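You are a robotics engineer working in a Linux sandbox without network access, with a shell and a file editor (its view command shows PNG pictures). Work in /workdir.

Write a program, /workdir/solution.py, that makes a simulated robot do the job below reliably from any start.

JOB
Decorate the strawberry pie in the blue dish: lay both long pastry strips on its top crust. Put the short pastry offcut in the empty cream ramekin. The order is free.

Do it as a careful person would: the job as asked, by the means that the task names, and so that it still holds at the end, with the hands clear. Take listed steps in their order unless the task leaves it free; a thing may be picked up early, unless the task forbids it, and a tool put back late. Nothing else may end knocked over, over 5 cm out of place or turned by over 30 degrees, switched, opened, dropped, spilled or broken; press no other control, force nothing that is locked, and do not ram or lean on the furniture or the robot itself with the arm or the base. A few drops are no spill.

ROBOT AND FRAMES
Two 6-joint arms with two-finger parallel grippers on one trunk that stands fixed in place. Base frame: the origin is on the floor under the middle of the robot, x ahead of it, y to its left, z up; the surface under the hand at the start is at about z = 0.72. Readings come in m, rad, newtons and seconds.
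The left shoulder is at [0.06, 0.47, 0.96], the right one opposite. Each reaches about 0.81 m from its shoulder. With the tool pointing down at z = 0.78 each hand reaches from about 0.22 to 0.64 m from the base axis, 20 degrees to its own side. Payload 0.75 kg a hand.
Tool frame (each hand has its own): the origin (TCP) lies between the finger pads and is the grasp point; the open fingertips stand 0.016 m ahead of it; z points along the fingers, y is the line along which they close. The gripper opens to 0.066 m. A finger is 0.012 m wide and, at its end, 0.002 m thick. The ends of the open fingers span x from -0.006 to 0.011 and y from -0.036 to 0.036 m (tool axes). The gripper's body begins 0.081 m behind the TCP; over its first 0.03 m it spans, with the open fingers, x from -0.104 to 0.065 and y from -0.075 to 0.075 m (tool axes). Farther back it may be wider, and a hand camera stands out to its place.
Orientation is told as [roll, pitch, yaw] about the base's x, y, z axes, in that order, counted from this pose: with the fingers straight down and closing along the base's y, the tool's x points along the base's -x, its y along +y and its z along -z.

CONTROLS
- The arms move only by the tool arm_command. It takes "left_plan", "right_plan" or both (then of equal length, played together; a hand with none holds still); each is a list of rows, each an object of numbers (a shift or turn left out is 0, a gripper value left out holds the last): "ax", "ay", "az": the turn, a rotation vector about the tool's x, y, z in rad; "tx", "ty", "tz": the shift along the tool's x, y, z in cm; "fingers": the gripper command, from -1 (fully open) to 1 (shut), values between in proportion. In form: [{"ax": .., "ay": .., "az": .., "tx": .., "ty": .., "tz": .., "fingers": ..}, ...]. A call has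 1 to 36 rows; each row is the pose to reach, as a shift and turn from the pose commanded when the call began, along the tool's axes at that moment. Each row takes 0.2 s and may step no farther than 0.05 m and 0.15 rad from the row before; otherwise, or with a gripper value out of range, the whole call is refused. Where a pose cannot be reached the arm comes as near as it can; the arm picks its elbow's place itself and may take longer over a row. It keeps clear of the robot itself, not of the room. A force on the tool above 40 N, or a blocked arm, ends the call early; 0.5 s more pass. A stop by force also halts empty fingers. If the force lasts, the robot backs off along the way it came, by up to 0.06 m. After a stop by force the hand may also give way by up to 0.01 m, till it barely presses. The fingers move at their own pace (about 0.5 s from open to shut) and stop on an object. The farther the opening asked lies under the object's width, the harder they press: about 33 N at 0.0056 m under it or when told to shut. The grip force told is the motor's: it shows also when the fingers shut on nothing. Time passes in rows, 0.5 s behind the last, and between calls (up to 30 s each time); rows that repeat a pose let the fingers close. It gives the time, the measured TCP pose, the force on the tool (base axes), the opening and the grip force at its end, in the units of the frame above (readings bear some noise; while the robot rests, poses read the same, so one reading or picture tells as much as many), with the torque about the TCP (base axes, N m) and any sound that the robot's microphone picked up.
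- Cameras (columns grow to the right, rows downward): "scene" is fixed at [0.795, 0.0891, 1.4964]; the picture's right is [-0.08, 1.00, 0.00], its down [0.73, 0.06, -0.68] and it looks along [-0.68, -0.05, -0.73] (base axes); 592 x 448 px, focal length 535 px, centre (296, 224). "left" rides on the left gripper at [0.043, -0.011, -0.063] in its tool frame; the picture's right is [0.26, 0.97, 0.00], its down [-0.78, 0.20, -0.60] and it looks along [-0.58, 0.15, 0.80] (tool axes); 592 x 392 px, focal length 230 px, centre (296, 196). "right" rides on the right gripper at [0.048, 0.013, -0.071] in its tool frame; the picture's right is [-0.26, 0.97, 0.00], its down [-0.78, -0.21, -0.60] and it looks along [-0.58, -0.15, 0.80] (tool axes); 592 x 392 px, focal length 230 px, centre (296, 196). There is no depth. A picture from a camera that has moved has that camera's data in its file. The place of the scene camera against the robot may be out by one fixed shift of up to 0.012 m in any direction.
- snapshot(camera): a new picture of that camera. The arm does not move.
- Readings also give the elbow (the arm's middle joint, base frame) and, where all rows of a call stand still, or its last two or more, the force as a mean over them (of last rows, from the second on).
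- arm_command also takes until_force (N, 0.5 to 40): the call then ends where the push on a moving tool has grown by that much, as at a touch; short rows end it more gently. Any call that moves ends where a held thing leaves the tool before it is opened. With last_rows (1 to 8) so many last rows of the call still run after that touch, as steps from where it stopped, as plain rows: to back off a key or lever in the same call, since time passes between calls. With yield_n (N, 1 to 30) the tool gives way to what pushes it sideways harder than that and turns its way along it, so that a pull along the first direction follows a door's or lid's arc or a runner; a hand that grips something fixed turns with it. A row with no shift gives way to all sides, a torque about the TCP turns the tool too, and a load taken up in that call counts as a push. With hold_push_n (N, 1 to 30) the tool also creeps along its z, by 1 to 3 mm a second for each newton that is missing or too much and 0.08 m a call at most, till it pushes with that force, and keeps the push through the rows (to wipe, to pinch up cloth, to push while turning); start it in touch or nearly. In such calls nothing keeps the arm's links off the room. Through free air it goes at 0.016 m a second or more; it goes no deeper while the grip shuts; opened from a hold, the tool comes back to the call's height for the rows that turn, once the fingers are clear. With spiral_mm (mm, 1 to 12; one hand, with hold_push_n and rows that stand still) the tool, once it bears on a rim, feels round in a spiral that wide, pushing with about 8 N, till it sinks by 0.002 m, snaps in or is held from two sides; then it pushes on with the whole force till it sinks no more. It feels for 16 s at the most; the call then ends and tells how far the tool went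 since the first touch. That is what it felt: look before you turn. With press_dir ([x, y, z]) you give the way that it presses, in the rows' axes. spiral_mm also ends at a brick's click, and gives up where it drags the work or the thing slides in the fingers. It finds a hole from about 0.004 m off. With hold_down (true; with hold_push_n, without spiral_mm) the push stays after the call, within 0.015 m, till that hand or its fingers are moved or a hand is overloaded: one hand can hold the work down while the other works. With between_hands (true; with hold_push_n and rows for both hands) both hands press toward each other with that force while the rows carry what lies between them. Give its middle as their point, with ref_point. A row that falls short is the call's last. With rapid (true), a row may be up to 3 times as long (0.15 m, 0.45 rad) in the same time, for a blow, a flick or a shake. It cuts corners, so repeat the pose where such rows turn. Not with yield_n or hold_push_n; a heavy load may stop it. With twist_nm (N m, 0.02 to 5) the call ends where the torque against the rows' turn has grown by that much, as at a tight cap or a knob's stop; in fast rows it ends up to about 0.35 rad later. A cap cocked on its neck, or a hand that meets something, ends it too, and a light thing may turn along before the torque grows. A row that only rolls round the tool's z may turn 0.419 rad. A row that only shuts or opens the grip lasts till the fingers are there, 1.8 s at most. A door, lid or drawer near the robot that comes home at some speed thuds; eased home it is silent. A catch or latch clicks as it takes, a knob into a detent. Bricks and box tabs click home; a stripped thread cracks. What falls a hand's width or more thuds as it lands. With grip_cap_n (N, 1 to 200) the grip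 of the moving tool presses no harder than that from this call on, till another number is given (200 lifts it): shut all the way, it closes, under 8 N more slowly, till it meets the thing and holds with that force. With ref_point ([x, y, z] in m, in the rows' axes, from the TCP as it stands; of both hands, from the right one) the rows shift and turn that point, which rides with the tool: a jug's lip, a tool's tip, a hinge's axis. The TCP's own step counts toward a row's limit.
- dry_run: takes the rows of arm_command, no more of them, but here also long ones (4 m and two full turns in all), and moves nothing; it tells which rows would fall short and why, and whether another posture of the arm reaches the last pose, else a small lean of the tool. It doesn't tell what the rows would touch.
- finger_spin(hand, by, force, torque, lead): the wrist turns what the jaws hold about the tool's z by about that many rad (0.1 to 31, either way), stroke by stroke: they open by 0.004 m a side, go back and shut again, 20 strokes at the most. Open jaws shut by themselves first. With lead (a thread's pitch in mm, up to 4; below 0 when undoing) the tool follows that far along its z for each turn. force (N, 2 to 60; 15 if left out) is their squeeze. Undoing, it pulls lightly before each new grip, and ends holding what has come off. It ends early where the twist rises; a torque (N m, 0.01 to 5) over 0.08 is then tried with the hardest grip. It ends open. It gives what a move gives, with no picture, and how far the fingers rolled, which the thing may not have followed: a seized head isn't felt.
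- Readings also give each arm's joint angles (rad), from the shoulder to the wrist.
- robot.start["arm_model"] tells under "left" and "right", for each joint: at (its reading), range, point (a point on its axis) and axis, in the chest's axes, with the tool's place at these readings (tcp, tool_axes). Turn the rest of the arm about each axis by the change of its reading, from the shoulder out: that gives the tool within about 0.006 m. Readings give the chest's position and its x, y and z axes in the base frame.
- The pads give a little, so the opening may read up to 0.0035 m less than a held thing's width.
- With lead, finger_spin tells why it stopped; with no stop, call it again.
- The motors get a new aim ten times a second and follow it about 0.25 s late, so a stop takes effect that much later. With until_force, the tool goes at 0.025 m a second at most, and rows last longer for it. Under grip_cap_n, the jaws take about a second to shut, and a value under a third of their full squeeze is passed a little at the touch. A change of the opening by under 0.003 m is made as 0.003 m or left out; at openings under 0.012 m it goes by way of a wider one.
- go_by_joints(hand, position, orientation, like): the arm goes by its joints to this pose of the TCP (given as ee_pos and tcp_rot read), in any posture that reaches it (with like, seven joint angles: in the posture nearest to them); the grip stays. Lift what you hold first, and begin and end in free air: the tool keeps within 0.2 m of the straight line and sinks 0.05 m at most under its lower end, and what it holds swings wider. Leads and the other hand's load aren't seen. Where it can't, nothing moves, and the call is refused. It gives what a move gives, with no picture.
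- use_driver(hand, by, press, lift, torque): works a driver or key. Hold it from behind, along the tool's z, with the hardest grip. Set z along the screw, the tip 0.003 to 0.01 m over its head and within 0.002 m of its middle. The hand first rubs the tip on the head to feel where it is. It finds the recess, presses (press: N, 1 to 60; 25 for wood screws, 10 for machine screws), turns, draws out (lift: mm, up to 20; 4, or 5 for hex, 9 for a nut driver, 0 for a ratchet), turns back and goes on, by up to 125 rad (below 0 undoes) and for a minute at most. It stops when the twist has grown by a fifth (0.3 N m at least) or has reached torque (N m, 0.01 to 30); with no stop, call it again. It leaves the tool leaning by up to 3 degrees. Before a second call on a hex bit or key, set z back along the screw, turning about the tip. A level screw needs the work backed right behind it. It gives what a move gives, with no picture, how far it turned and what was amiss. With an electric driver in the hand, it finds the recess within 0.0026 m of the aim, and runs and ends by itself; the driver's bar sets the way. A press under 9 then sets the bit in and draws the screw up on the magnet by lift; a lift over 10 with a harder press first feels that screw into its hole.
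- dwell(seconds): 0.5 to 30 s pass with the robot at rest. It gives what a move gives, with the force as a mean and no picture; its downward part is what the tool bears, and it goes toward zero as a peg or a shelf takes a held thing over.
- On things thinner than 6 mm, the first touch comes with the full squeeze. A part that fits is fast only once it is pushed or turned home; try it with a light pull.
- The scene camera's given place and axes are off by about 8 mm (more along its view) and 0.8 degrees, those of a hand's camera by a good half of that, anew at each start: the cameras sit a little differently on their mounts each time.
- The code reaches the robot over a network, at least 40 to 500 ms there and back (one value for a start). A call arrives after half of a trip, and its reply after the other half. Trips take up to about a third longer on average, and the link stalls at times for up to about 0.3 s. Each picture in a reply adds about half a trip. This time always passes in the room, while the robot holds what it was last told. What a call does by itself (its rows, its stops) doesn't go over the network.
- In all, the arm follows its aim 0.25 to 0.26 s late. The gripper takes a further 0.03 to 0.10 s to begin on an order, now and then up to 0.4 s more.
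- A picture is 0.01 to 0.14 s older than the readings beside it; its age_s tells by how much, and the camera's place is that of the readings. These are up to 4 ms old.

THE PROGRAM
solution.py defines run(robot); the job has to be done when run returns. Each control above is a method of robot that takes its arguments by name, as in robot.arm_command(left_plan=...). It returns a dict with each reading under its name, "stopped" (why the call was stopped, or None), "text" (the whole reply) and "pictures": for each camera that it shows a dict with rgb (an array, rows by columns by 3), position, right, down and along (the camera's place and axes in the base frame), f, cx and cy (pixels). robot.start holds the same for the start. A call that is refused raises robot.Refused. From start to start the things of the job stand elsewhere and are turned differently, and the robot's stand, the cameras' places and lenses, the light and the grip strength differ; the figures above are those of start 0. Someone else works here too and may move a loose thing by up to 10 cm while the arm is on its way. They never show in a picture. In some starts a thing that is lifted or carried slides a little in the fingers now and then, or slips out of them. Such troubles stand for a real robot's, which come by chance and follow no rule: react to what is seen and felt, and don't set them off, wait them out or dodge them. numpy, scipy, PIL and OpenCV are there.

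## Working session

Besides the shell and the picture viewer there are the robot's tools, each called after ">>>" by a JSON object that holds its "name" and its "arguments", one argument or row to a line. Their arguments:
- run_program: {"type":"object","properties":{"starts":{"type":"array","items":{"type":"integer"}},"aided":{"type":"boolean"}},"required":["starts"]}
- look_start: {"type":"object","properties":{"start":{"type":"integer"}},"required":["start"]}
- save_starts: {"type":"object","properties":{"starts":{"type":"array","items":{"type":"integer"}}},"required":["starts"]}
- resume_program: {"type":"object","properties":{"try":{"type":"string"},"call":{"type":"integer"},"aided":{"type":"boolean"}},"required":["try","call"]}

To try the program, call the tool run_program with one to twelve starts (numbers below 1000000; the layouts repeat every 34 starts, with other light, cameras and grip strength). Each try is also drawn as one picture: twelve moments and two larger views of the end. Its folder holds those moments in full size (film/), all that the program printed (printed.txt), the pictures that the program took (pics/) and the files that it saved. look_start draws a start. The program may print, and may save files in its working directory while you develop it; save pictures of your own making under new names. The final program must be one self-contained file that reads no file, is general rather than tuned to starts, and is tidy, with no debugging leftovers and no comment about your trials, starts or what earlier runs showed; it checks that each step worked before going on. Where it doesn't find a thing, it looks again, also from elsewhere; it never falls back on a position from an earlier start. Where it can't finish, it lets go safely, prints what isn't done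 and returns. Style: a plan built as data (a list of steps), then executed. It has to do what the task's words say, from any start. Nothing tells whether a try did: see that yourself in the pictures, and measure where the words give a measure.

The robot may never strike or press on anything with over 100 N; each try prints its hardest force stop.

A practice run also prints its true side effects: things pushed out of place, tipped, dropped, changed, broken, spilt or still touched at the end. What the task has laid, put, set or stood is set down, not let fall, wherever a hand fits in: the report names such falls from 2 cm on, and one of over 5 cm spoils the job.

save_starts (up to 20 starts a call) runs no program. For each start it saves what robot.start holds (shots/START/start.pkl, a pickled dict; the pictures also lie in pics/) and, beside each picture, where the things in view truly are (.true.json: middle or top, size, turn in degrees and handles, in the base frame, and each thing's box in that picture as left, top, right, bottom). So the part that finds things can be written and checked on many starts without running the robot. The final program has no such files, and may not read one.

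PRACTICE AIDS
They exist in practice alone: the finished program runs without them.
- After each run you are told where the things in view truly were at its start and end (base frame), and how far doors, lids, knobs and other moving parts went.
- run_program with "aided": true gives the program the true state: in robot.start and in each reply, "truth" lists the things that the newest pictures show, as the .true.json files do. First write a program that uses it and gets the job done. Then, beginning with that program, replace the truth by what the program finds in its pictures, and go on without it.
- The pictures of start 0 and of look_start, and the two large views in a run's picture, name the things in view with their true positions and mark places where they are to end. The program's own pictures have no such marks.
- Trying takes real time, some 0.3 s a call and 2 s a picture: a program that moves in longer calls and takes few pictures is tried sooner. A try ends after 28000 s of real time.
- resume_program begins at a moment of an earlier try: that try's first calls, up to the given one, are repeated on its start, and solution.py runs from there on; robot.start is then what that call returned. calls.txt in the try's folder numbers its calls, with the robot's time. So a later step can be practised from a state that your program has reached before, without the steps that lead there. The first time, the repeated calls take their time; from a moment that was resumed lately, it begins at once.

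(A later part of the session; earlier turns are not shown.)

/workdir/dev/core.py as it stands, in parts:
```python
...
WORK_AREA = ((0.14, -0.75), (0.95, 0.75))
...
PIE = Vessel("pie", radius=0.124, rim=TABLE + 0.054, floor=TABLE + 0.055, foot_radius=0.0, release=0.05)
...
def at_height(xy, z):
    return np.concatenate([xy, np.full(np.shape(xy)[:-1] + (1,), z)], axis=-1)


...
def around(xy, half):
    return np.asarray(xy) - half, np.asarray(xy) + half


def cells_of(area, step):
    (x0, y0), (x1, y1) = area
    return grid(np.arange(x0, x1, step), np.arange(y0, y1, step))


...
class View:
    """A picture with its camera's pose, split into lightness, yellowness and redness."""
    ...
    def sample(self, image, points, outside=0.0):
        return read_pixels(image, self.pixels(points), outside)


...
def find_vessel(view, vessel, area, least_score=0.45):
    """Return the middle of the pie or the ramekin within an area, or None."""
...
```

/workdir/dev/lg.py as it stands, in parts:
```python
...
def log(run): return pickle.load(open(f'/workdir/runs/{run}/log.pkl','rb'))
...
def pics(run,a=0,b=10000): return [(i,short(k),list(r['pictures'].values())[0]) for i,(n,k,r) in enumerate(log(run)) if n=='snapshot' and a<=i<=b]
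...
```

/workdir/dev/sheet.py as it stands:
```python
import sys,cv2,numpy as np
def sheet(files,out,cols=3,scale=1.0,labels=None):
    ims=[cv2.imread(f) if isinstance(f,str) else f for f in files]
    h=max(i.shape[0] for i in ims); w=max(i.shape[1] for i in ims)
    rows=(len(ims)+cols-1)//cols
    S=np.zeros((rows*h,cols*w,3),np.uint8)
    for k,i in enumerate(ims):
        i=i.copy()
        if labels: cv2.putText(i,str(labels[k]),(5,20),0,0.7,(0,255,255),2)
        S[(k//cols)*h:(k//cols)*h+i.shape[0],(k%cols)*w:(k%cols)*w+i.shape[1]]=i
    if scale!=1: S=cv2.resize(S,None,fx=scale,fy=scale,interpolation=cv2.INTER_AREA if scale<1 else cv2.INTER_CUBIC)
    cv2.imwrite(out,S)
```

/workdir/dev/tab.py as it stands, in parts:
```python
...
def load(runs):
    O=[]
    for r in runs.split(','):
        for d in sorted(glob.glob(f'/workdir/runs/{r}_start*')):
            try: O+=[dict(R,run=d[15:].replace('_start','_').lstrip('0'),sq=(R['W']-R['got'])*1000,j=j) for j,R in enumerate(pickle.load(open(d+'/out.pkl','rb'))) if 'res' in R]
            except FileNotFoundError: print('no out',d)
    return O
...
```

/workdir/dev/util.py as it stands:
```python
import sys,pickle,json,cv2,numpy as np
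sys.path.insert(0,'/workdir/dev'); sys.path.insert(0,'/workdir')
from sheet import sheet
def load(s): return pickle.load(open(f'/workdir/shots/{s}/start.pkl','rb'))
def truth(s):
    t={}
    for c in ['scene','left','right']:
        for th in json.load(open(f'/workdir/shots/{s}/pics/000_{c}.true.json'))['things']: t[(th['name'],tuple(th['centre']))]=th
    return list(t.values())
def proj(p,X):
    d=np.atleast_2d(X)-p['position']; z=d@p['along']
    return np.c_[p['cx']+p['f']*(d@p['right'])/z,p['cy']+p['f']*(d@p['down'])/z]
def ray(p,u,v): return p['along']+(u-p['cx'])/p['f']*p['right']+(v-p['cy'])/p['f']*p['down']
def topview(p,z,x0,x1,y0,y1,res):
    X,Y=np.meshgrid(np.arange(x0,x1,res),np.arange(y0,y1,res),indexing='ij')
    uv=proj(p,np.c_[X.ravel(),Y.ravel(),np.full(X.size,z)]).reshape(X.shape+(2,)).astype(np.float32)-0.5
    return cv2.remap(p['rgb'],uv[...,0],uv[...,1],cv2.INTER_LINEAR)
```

>>> {"name": "resume_program", "arguments": {
  "try": "runs/020_start5",
  "call": 31,
  "aided": true
}}

```text
start 5: the program ran to its end; ended at 110 s after 36 calls; force stops 0; side effects: none; picture: runs/027_start5/film.png
truly, at the start (base frame, m): pastry offcut middle [0.379, -0.02, 0.722]; ramekin middle [0.329, -0.122, 0.743], turned -89.0 degrees; pastry strip middle [0.349, 0.078, 0.722]; strawberry pie middle [0.372, 0.387, 0.753]; pastry strip middle [0.449, 0.085, 0.722]; pie dish middle [0.372, 0.384, 0.751], turned 0.0 degrees; baking sheet middle [0.39, 0.38, 0.729], turned 0.0 degrees
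truly, at the end (base frame, m): pastry offcut middle [0.422, -0.015, 0.723]; ramekin middle [0.329, -0.122, 0.743], turned -89.0 degrees; pastry strip middle [0.349, 0.078, 0.722]; strawberry pie middle [0.372, 0.387, 0.753]; pastry strip middle [0.449, 0.085, 0.722]; pie dish middle [0.372, 0.384, 0.751], turned 0.0 degrees; baking sheet middle [0.39, 0.38, 0.729], turned 0.0 degrees; glass measuring jug middle [0.8, 0.0, 0.779], turned -90.0 degrees
(L48 c35) flutter9s(L48 c37)- spin7s(L49 c39)- sway8s(L49 c57)- shake8s(L49 c59)- lowflutter15s(L53 c36)- slide14s(L69 c30)- repinch11s(L68 c3)+
calls 37 real 145
```

```bash
cd /workdir; cat dev/lg.py | head -60; ls runs | grep -E "^01[4-7]"; for r in runs/016_*; do echo $r; grep -v share $r/printed.txt | head -14; done | cut -c1-150 | head -90
```

```text
import sys,pickle,cv2,numpy as np
sys.path.insert(0,'/workdir/dev')
from sheet import sheet
np.set_printoptions(precision=4,suppress=True,linewidth=190)
def log(run): return pickle.load(open(f'/workdir/runs/{run}/log.pkl','rb'))
def short(k): return '/'.join(k['tag'].split('/')[-2:])
def pics(run,a=0,b=10000): return [(i,short(k),list(r['pictures'].values())[0]) for i,(n,k,r) in enumerate(log(run)) if n=='snapshot' and a<=i<=b]
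if __name__=='__main__':
    run,mode=sys.argv[1:3]; a,b=(int(sys.argv[3]),int(sys.argv[4])) if len(sys.argv)>3 else (0,10000)
    if mode in('pics','crop'):
        P=pics(run,a,b); f=(lambda im:im) if mode=='pics' else (lambda im:im[0:260,166:426])
        sheet([f(p['rgb'])[...,::-1] for i,t,p in P],'/workdir/dev/view/a.png',4 if mode=='pics' else 7,0.7 if mode=='pics' else 1,[f'{i} {t.split("/")[-1]}' for i,t,p in P])
    else:
        for i,(n,k,r) in enumerate(log(run)):
            if not(a<=i<=b) or i==0: continue
            if n=='snapshot':
                if mode in('truth','all'):
                    for t in r.get('truth',[]):
                        if 'corners' in t and 'pastry' in t['name']:
                            c=np.array(t['corners']); print(i,short(k),t['name'][7:],t['centre'],'top',t['top_z'],'sides',np.round(np.linalg.norm(c-np.roll(c,1,0),axis=1)*1000)[:2])
                elif mode=='calls': print(i,'snap')
            elif mode in('calls','all'):
                h='left' if 'left_plan' in k else 'right'; row=k[h+'_plan'][-1]
                print(i,short(k),h[0],len(k[h+'_plan']),np.round([row.get(a,0)*10 for a in ('tx','ty','tz')],1),'t',r['time'],r[h+'_ee_pos'],'F',r[h+'_wrist_force'],r[h+'_gripper_width'],r['stopped'] or '')
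014_start11
014_start12
014_start14
014_start15
014_start16
014_start2
014_start3
014_start5
014_start7
014_start9
015_start0
015_start1
015_start11
015_start12
015_start14
015_start15
015_start19
015_start2
015_start3
015_start5
015_start7
015_start9
016_start20
016_start21
016_start22
016_start23
016_start24
016_start25
017_start23
runs/016_start20
## offcut right lean 0 A416 W17.9 w6.9 z0
## down 7 miss 2
## strip left lean 9 A1103 W16.8 w7.8 z2
## down 6 miss 0
## down 7 miss 2
Setback: the strip is not where it was.
Not done: 1 of 2 strip(s) not placed at the pie.
calls 143 real 437
runs/016_start21
## offcut right lean 0 A388 W14.3 w6.2 z0
## down 7 miss 0
## down 7 miss 1
## down 7 miss 1
## down 7 miss 1
Setback: the offcut clings to the fingers.
## down 6 miss 2
## strip left lean 9 A1158 W17.6 w6.5 z7
## down 7 miss 4
## strip left lean 3 A1189 W13.9 w6.5 z4
## down 7 miss 4
## offcut right lean 3 A433 W15.0 w6.5 z-1
## down 6 miss 1
calls 294 real 680
runs/016_start22
## offcut right lean 9 A401 W15.0 w7.7 z0
## down 6 miss 1
## down 7 miss 4
## down 8 miss 1
## down 8 miss 2
Setback: the offcut clings to the fingers.
## down 8 miss 4
## strip left lean 3 A1093 W16.5 w7.7 z-0
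## down 7 miss 2
## strip left lean 3 A1113 W13.3 w6.0 z-0
## down 7 miss 1
Not done: 1 of 1 offcut(s) not placed at the ramekin.
calls 301 real 635
runs/016_start23
## offcut right lean 0 A412 W15.0 w5.9 z1
## down 7 miss 3
## down 8 miss 1
## down 8 miss 2
## down 7 miss 1
Setback: the offcut clings to the fingers.
## down 5 miss 2
## strip left lean 9 A1101 W16.8 w6.6 z2
## down 7 miss 3
## down 7 miss 2
## down 6 miss 1
## down 7 miss 1
Setback: the strip clings to the fingers.
## down 6 miss 1
runs/016_start24
## offcut right lean 3 A389 W14.2 w6.7 z-1
## down 8 miss 2
## down 5 miss 2
## down 8 miss 2
## down 7 miss 2
Setback: the offcut clings to the fingers.
## down 7 miss 1
## strip left lean 9 A1101 W16.9 w8.4 z1
## strip left lean 9 A1027 W11.7 w6.0 z2
## down 8 miss 2
## strip left lean 3 A1119 W13.5 w7.0 z0
Setback: the strip is not where it was.
Not done: 1 of 1 offcut(s) not placed at the ramekin.
Not done: 1 of 2 strip(s) not placed at the pie.
runs/016_start25
## offcut right lean 12 A409 W14.3 w7.0 z1
## offcut right lean 9 A341 W9.6 w5.4 z1
  STOP 43 ['_run_code', 'pick_up', 'play'] stopped in row 3 (right hand): the held thing left the tool; the commanded pose is now the measured one
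## down 5 miss 1
## down 7 miss 1
## down 7 miss 2
## down 7 miss 3
Setback: the offcut clings to the fingers.
## down 7 miss 2
## strip left lean 3 A1068 W13.0 w6.2 z-1
## down 6 miss 2
## strip left lean 3 A1062 W16.4 w6.7 z-1
## down 7 miss 2
Not done: 1 of 1 offcut(s) not placed at the ramekin.
```

```bash
cd /workdir; cat dev/sheet.py; cat > dev/t_rel.py <<'E'
import sys; sys.path.insert(0,'/workdir/dev')
from lg import *
ims=[];lab=[]
for run in ['016_start21','016_start22','016_start25','016_start23']:
    P=[(i,t,p) for i,t,p in pics(run) if t.endswith('set_down')]
    for k,(i,t,p) in enumerate(P):
        if k%2==1: ims.append(p['rgb'][0:300,116:476,::-1]); lab.append(f'{run[-2:]} {i}')
print(len(ims))
sheet(ims[:24],'/workdir/dev/view/a.png',5,0.9,lab[:24])
E
python3 dev/t_rel.py
```

```text
import sys,cv2,numpy as np
def sheet(files,out,cols=3,scale=1.0,labels=None):
    ims=[cv2.imread(f) if isinstance(f,str) else f for f in files]
    h=max(i.shape[0] for i in ims); w=max(i.shape[1] for i in ims)
    rows=(len(ims)+cols-1)//cols
    S=np.zeros((rows*h,cols*w,3),np.uint8)
    for k,i in enumerate(ims):
        i=i.copy()
        if labels: cv2.putText(i,str(labels[k]),(5,20),0,0.7,(0,255,255),2)
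        S[(k//cols)*h:(k//cols)*h+i.shape[0],(k%cols)*w:(k%cols)*w+i.shape[1]]=i
    if scale!=1: S=cv2.resize(S,None,fx=scale,fy=scale,interpolation=cv2.INTER_AREA if scale<1 else cv2.INTER_CUBIC)
    cv2.imwrite(out,S)
34
```

View /workdir/dev/view/a.png

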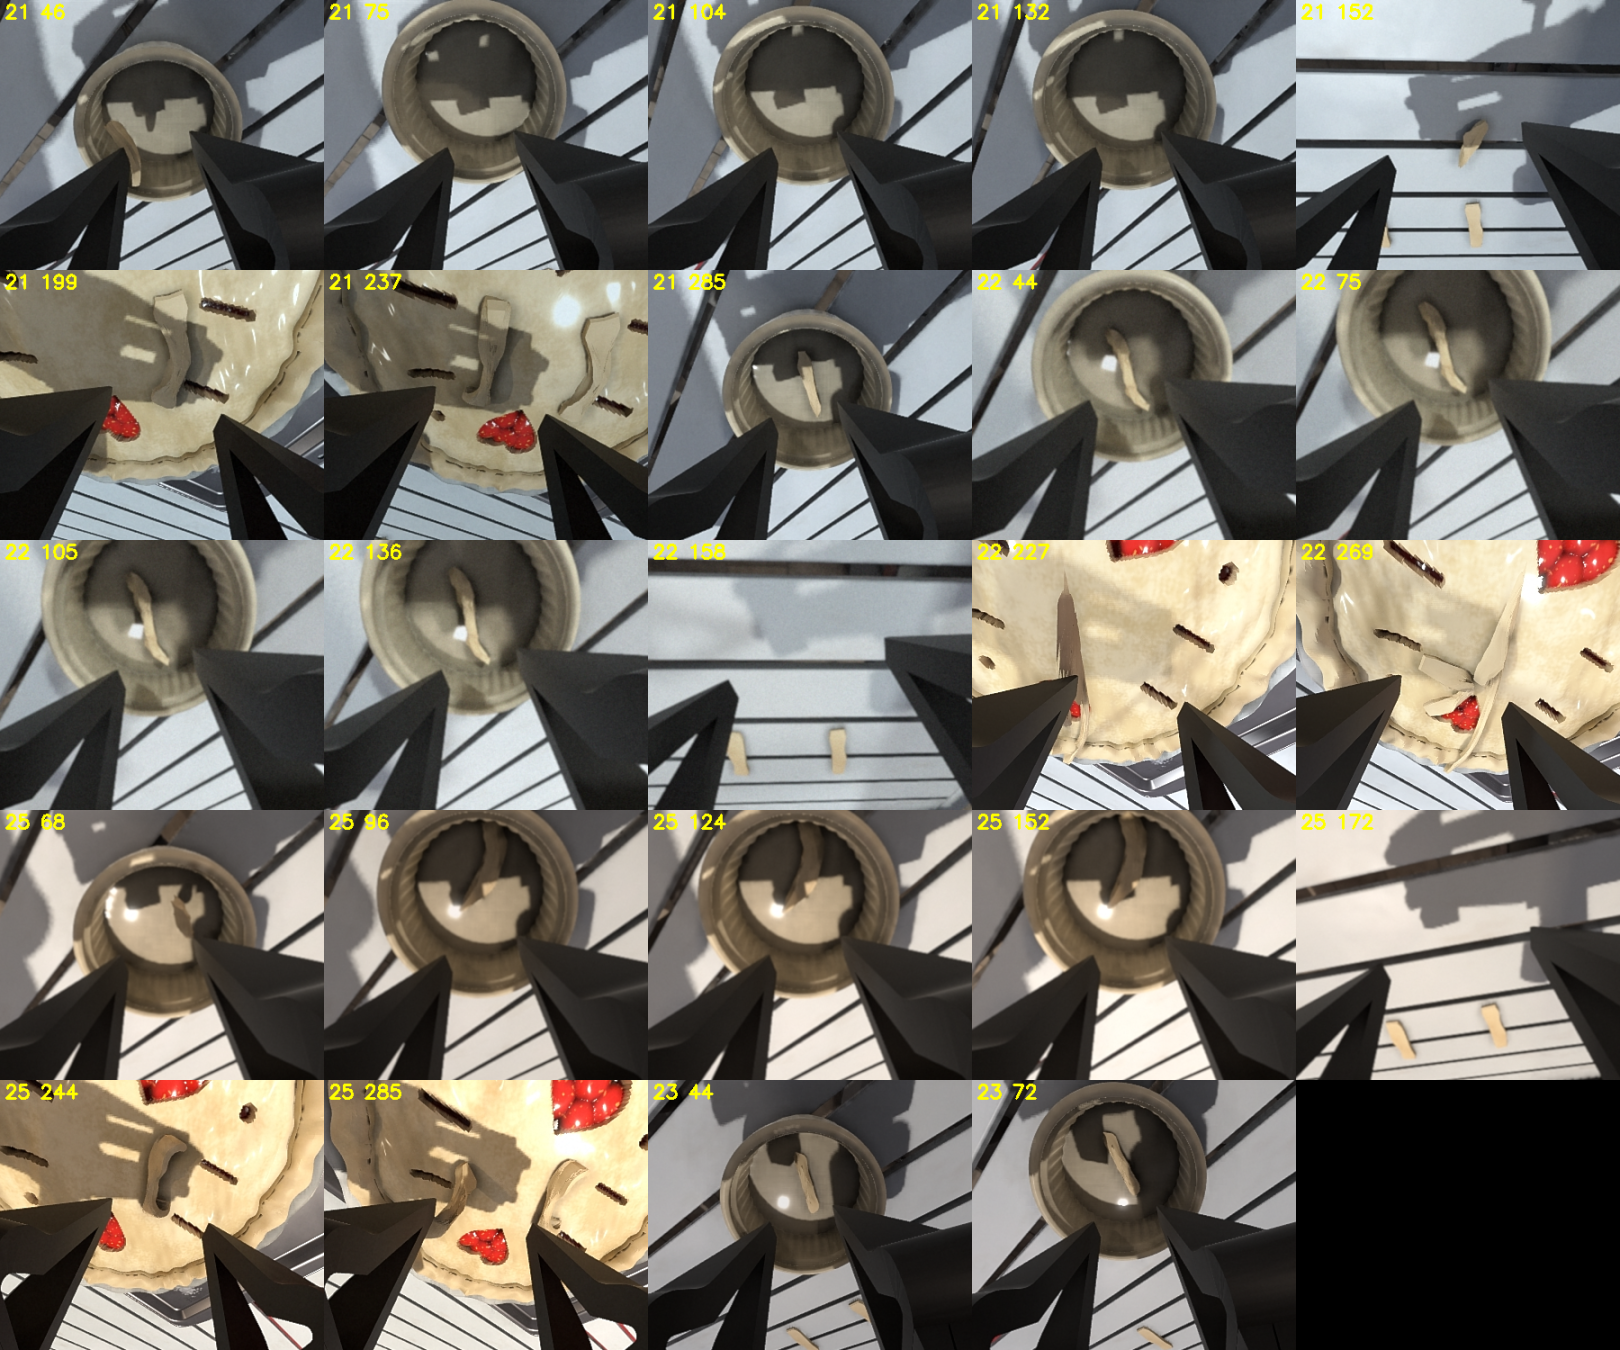

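```bash
cd /workdir; ls runs/016_start21 runs/016_start21/film | head -30; tail -3 runs/016_start21/calls.txt; grep -rl "side effects" runs/016_start21 | head
```

```text
runs/016_start21:
calls.txt
film
film.png
log.pkl
pics
printed.txt
solution.py

runs/016_start21/film:
00_0s.png
01_20s.png
02_44s.png
03_69s.png
04_92s.png
05_117s.png
06_141s.png
07_174s.png
08_213s.png
09_264s.png
10_312s.png
11_353s.png
291 351.1 s arm_command
292 352.0 s arm_command
293 352.3 s snapshot
```

```bash
cd /workdir; cat dev/t_plan.py | head -30; python3 - <<'E'
import json,glob,numpy as np
for s in range(34):
    f=glob.glob(f'shots/{s}/pics/*scene*.true.json')
    if not f: print(s,'-'); continue
    T=json.load(open(f[0])); T=T if isinstance(T,list) else T.get('things',T)
    d={}
    for t in T:
        k=t['name']; c=t.get('centre') or t.get('middle')
        if k in('pastry strip','pastry offcut','ramekin','strawberry pie'):
            a=''
            if 'corners' in t and 'pastry' in k:
                C=np.array(t['corners']); e=[C[1]-C[0],C[2]-C[1]]; e=max(e,key=np.linalg.norm); a='@%d'%(np.degrees(np.arctan2(e[1],e[0]))%180)
            d.setdefault(k,[]).append('%.2f,%.2f%s'%(c[0],c[1],a))
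    print(s,' | '.join(k[-6:]+' '+' '.join(sorted(v)) for k,v in sorted(d.items())))
E
```

```text
import sys,time; sys.path.insert(0,'dev')
from util import *
from core import *
np.set_printoptions(precision=3,suppress=True,linewidth=170)
class Rb: pass
for s in (map(int,sys.argv[1:]) if sys.argv[1:] else range(34)):
    r=Rb(); r.start=load(s); t0=time.time(); j=Job(r); j.take_in(j.scene); out=f'{s:2d} {j.map_is_complete()}'
    for st in j.plan():
        if st.action=='pick_up': k=gripping_stance(st.hand,st.piece,j.vessels)
        elif st.action=='lay_in_goal':
            g=GOALS[st.piece.kind]; k=best_stance(st.hand,at_height(j.vessels[g],g.floor),j.vessels)
        else: k=best_stance(st.hand,at_height(st.piece.xy,TABLE),j.vessels,[st.piece.angle,st.piece.angle+np.pi]); out+=f' @{st.piece.xy}'
        out+=f' |{st.action[:1]}{st.hand[0].upper()} {np.degrees(k.heading):.0f} {np.degrees(k.lean):.0f} c{k.strain:.1f}'
    print(out,'%.1fs'%(time.time()-t0))
0 offcut 0.38,-0.07@100 |  strip 0.35,0.03@98 0.45,0.04@87 | amekin 0.26,-0.26 | ry pie 0.37,0.34
1 offcut 0.38,-0.07@100 |  strip 0.35,0.03@98 0.45,0.04@87 | amekin 0.33,-0.27 | ry pie 0.37,0.34
2 offcut 0.38,-0.07@100 |  strip 0.35,0.03@98 0.45,0.04@87 | amekin 0.35,-0.29 | ry pie 0.37,0.34
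3 offcut 0.38,-0.07@100 |  strip 0.35,0.03@98 0.45,0.04@87 | amekin 0.28,-0.13 | ry pie 0.37,0.34
4 offcut 0.67,0.08@144 |  strip 0.58,0.12@142 0.65,0.20@132 | amekin 0.61,-0.10 | ry pie 0.38,0.36
5 offcut 0.38,-0.02@100 |  strip 0.35,0.08@98 0.45,0.09@87 | amekin 0.33,-0.12 | ry pie 0.37,0.39
6 offcut 0.67,0.08@144 |  strip 0.58,0.12@142 0.65,0.20@132 | amekin 0.68,-0.16 | ry pie 0.38,0.36
7 offcut 0.38,-0.07@100 |  strip 0.35,0.03@98 0.45,0.04@87 | amekin 0.26,-0.24 | ry pie 0.37,0.34
8 offcut 0.29,-0.39@54 |  strip 0.34,-0.30@52 0.41,-0.36@41 | amekin 0.24,-0.15 | ry pie 0.57,-0.10
9 offcut 0.38,-0.07@100 |  strip 0.35,0.03@98 0.45,0.04@87 | amekin 0.28,-0.21 | ry pie 0.37,0.34
10 offcut 0.74,0.01@143 |  strip 0.65,0.06@143 0.72,0.13@132 | amekin 0.72,-0.20 | ry pie 0.45,0.29
11 offcut 0.38,-0.07@100 |  strip 0.35,0.03@98 0.45,0.04@87 | amekin 0.26,-0.15 | ry pie 0.37,0.34
12 offcut 0.38,-0.07@100 |  strip 0.35,0.03@98 0.45,0.04@87 | amekin 0.38,-0.21 | ry pie 0.37,0.34
13 offcut 0.67,0.08@144 |  strip 0.58,0.13@143 0.65,0.20@132 | amekin 0.65,-0.14 | ry pie 0.38,0.36
14 offcut 0.38,-0.07@100 |  strip 0.35,0.03@98 0.45,0.04@87 | amekin 0.34,-0.19 | ry pie 0.37,0.34
15 offcut 0.38,-0.07@100 |  strip 0.35,0.03@98 0.45,0.04@87 | amekin 0.35,-0.20 | ry pie 0.37,0.34
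16 offcut 0.38,-0.02@100 |  strip 0.35,0.08@98 0.45,0.09@87 | amekin 0.24,-0.07 | ry pie 0.37,0.39
17 offcut 0.67,0.08@144 |  strip 0.58,0.12@142 0.65,0.20@132 | amekin 0.57,-0.10 | ry pie 0.38,0.36
18 offcut 0.67,0.08@144 |  strip 0.58,0.12@142 0.65,0.20@132 | amekin 0.62,-0.10 | ry pie 0.38,0.36
19 offcut 0.38,-0.07@100 |  strip 0.35,0.03@98 0.45,0.04@87 | amekin 0.27,-0.24 | ry pie 0.37,0.34
20 offcut 0.38,-0.07@100 |  strip 0.35,0.03@98 0.45,0.04@87 | amekin 0.29,-0.16 | ry pie 0.37,0.34
21 offcut 0.38,-0.07@100 |  strip 0.35,0.03@98 0.45,0.04@87 | amekin 0.35,-0.24 | ry pie 0.37,0.34
22 offcut 0.38,0.03@100 |  strip 0.35,0.13@98 0.45,0.14@87 | amekin 0.34,-0.18 | ry pie 0.37,0.44
23 offcut 0.38,-0.07@100 |  strip 0.35,0.03@98 0.45,0.04@87 | amekin 0.33,-0.15 | ry pie 0.37,0.34
24 offcut 0.38,-0.07@100 |  strip 0.35,0.03@98 0.45,0.04@87 | amekin 0.26,-0.16 | ry pie 0.37,0.34
25 offcut 0.38,0.03@100 |  strip 0.35,0.13@98 0.45,0.14@87 | amekin 0.34,-0.15 | ry pie 0.37,0.44
26 offcut 0.38,0.03@100 |  strip 0.35,0.13@98 0.45,0.14@87 | amekin 0.38,-0.15 | ry pie 0.37,0.44
27 offcut 0.38,-0.07@100 |  strip 0.35,0.03@98 0.45,0.04@87 | amekin 0.27,-0.22 | ry pie 0.37,0.34
28 offcut 0.38,-0.07@100 |  strip 0.35,0.03@98 0.45,0.04@87 | amekin 0.29,-0.16 | ry pie 0.37,0.34
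29 offcut 0.38,-0.07@100 |  strip 0.35,0.03@98 0.45,0.04@87 | amekin 0.29,-0.19 | ry pie 0.37,0.34
30 offcut 0.38,-0.07@100 |  strip 0.35,0.03@98 0.45,0.04@87 | amekin 0.24,-0.17 | ry pie 0.37,0.34
31 offcut 0.38,-0.02@100 |  strip 0.35,0.08@98 0.45,0.09@87 | amekin 0.31,-0.12 | ry pie 0.37,0.39
32 offcut 0.38,-0.02@100 |  strip 0.35,0.08@98 0.45,0.09@87 | amekin 0.26,-0.23 | ry pie 0.37,0.39
33 offcut 0.38,-0.07@100 |  strip 0.35,0.03@98 0.45,0.04@87 | amekin 0.39,-0.28 | ry pie 0.37,0.34
```

```bash
cd /workdir; python3 - <<'E'
import sys,glob; sys.path.insert(0,'dev')
from sheet import sheet
sheet([glob.glob(f'shots/{s}/pics/*scene.png')[0] for s in (0,4,8,10)],'dev/view/a.png',2,1.0,[0,4,8,10])
E
```

```text
(no output)
```

View /workdir/dev/view/a.png

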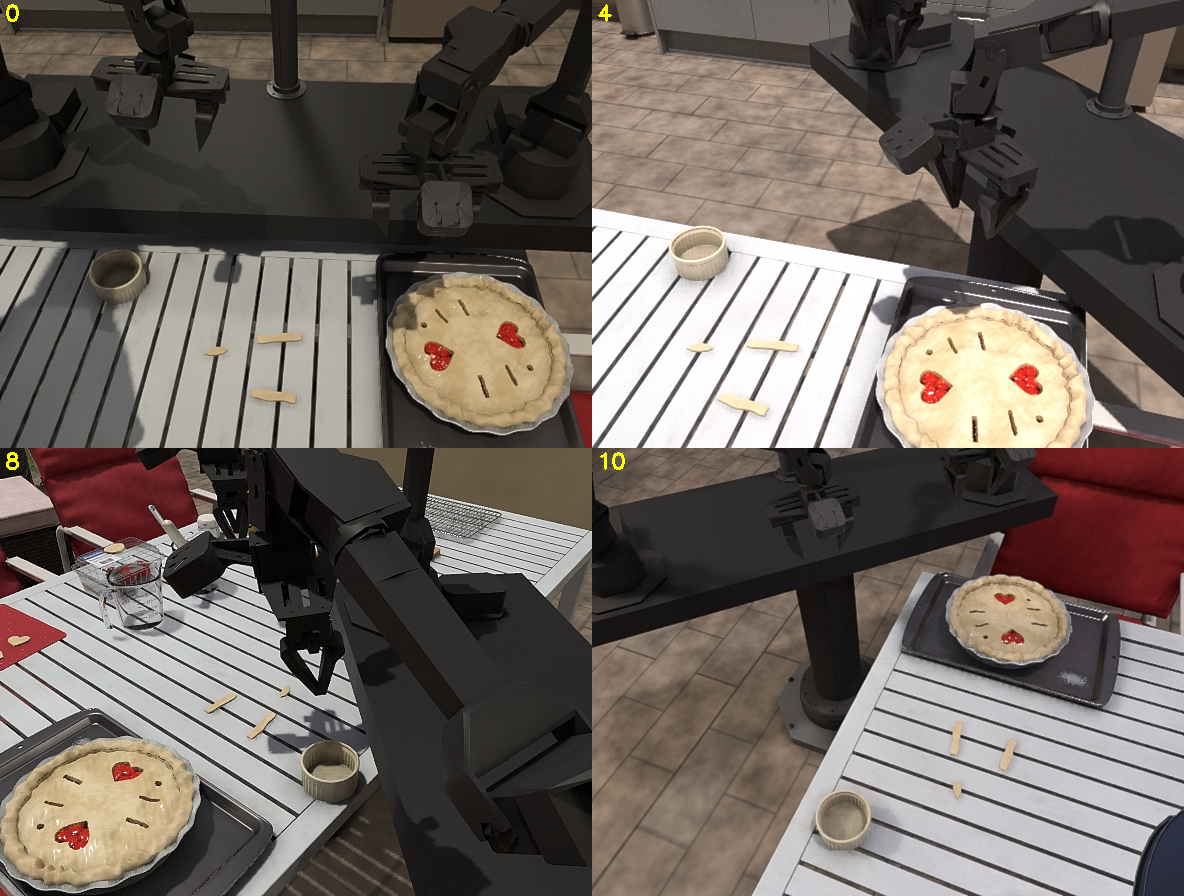

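```bash
cd /workdir; cat > dev/t_diff.py <<'E'
import sys; sys.path.insert(0,'/workdir/dev')
from lg import *
from core import *
ims=[]
for run in ['016_start20','016_start21','016_start22','016_start24','016_start25']:
    L=log(run); S=[r['pictures']['scene'] for n,k,r in L if n=='snapshot' and 'scene' in r['pictures'] and 'survey' in k['tag']]
    a,b=View(S[0]),View(S[-1]); xy=find_vessel(a,PIE,WORK_AREA); P=at_height(cells_of(around(xy,0.125),0.001),PIE.floor)
    f=lambda v: np.stack([v.sample(v.rgb[...,c].astype(float),P) for c in (2,1,0)],-1)
    A,B=f(a),f(b); D=np.log(B+10)-np.log(A+10); D-=np.median(D,axis=(0,1))
    ims+=[A.astype(np.uint8),B.astype(np.uint8),np.clip(128+D*500,0,255).astype(np.uint8)]
sheet(ims,'dev/view/a.png',6,1.0)
E
python3 dev/t_diff.py
```

```text
(no output)
```

View /workdir/dev/view/a.png

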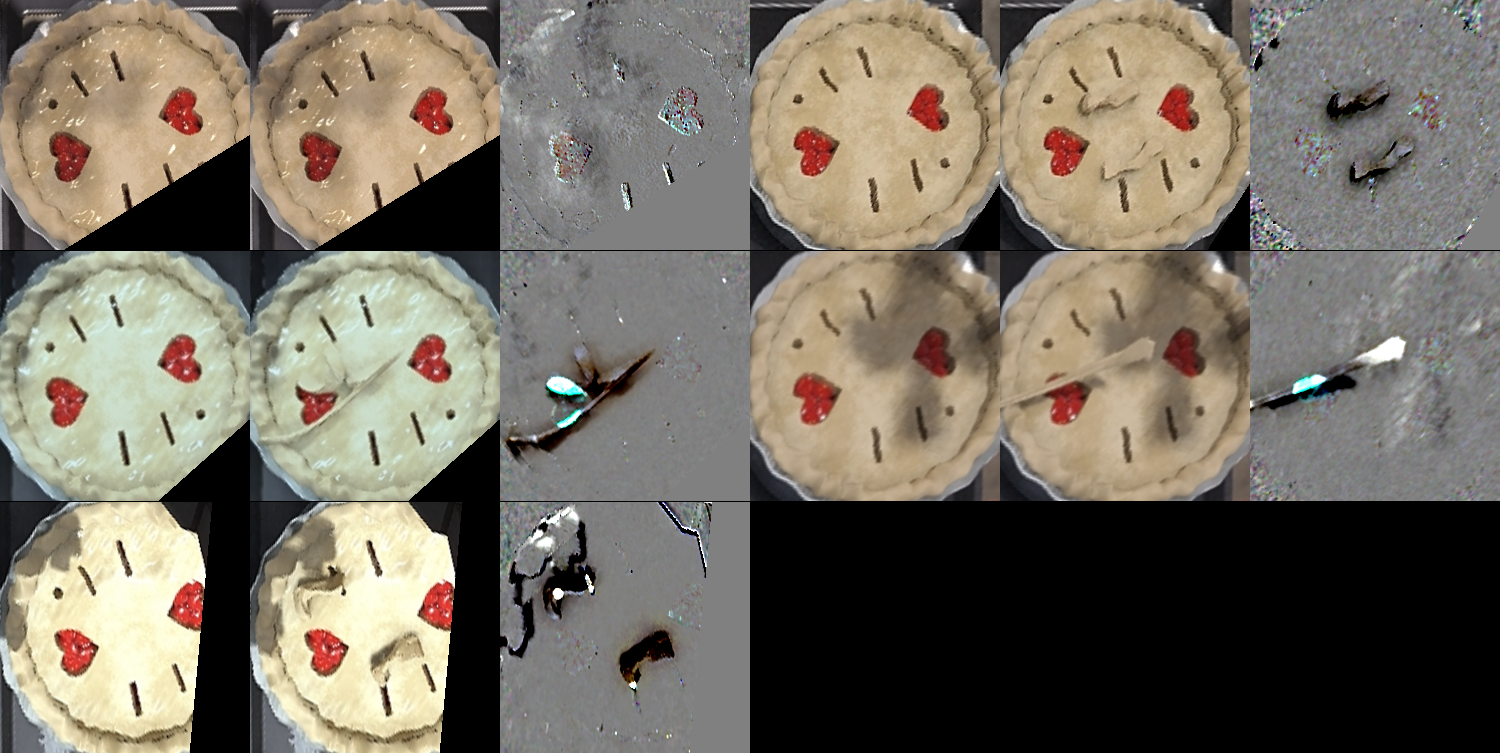

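```bash
cd /workdir; cat > dev/t_ram.py <<'E'
import sys; sys.path.insert(0,'/workdir/dev')
from lg import *
from core import *
ims=[]
for run,ii in [('016_start20',None),('016_start21',(46,75,285)),('016_start22',(44,)),('016_start23',(44,)),('016_start24',None),('016_start25',(68,96))]:
    P=[(i,t,p) for i,t,p in pics(run) if t.endswith('set_down')][1::2]
    for i,t,p in (P[:1] if ii is None else [x for x in P if x[0] in ii]):
        v=View(p); s=(slice(0,220),slice(186,406)); o=v.yellow+v.red; m=np.median(o[40:130,260:330])
        ims+=[v.rgb[s][...,::-1],np.repeat(np.clip(100+(o[s]-m)*700,0,255)[...,None],3,-1).astype(np.uint8)]
sheet(ims,'dev/view/a.png',6,1.0)
E
python3 dev/t_ram.py
```

```text
(no output)
```

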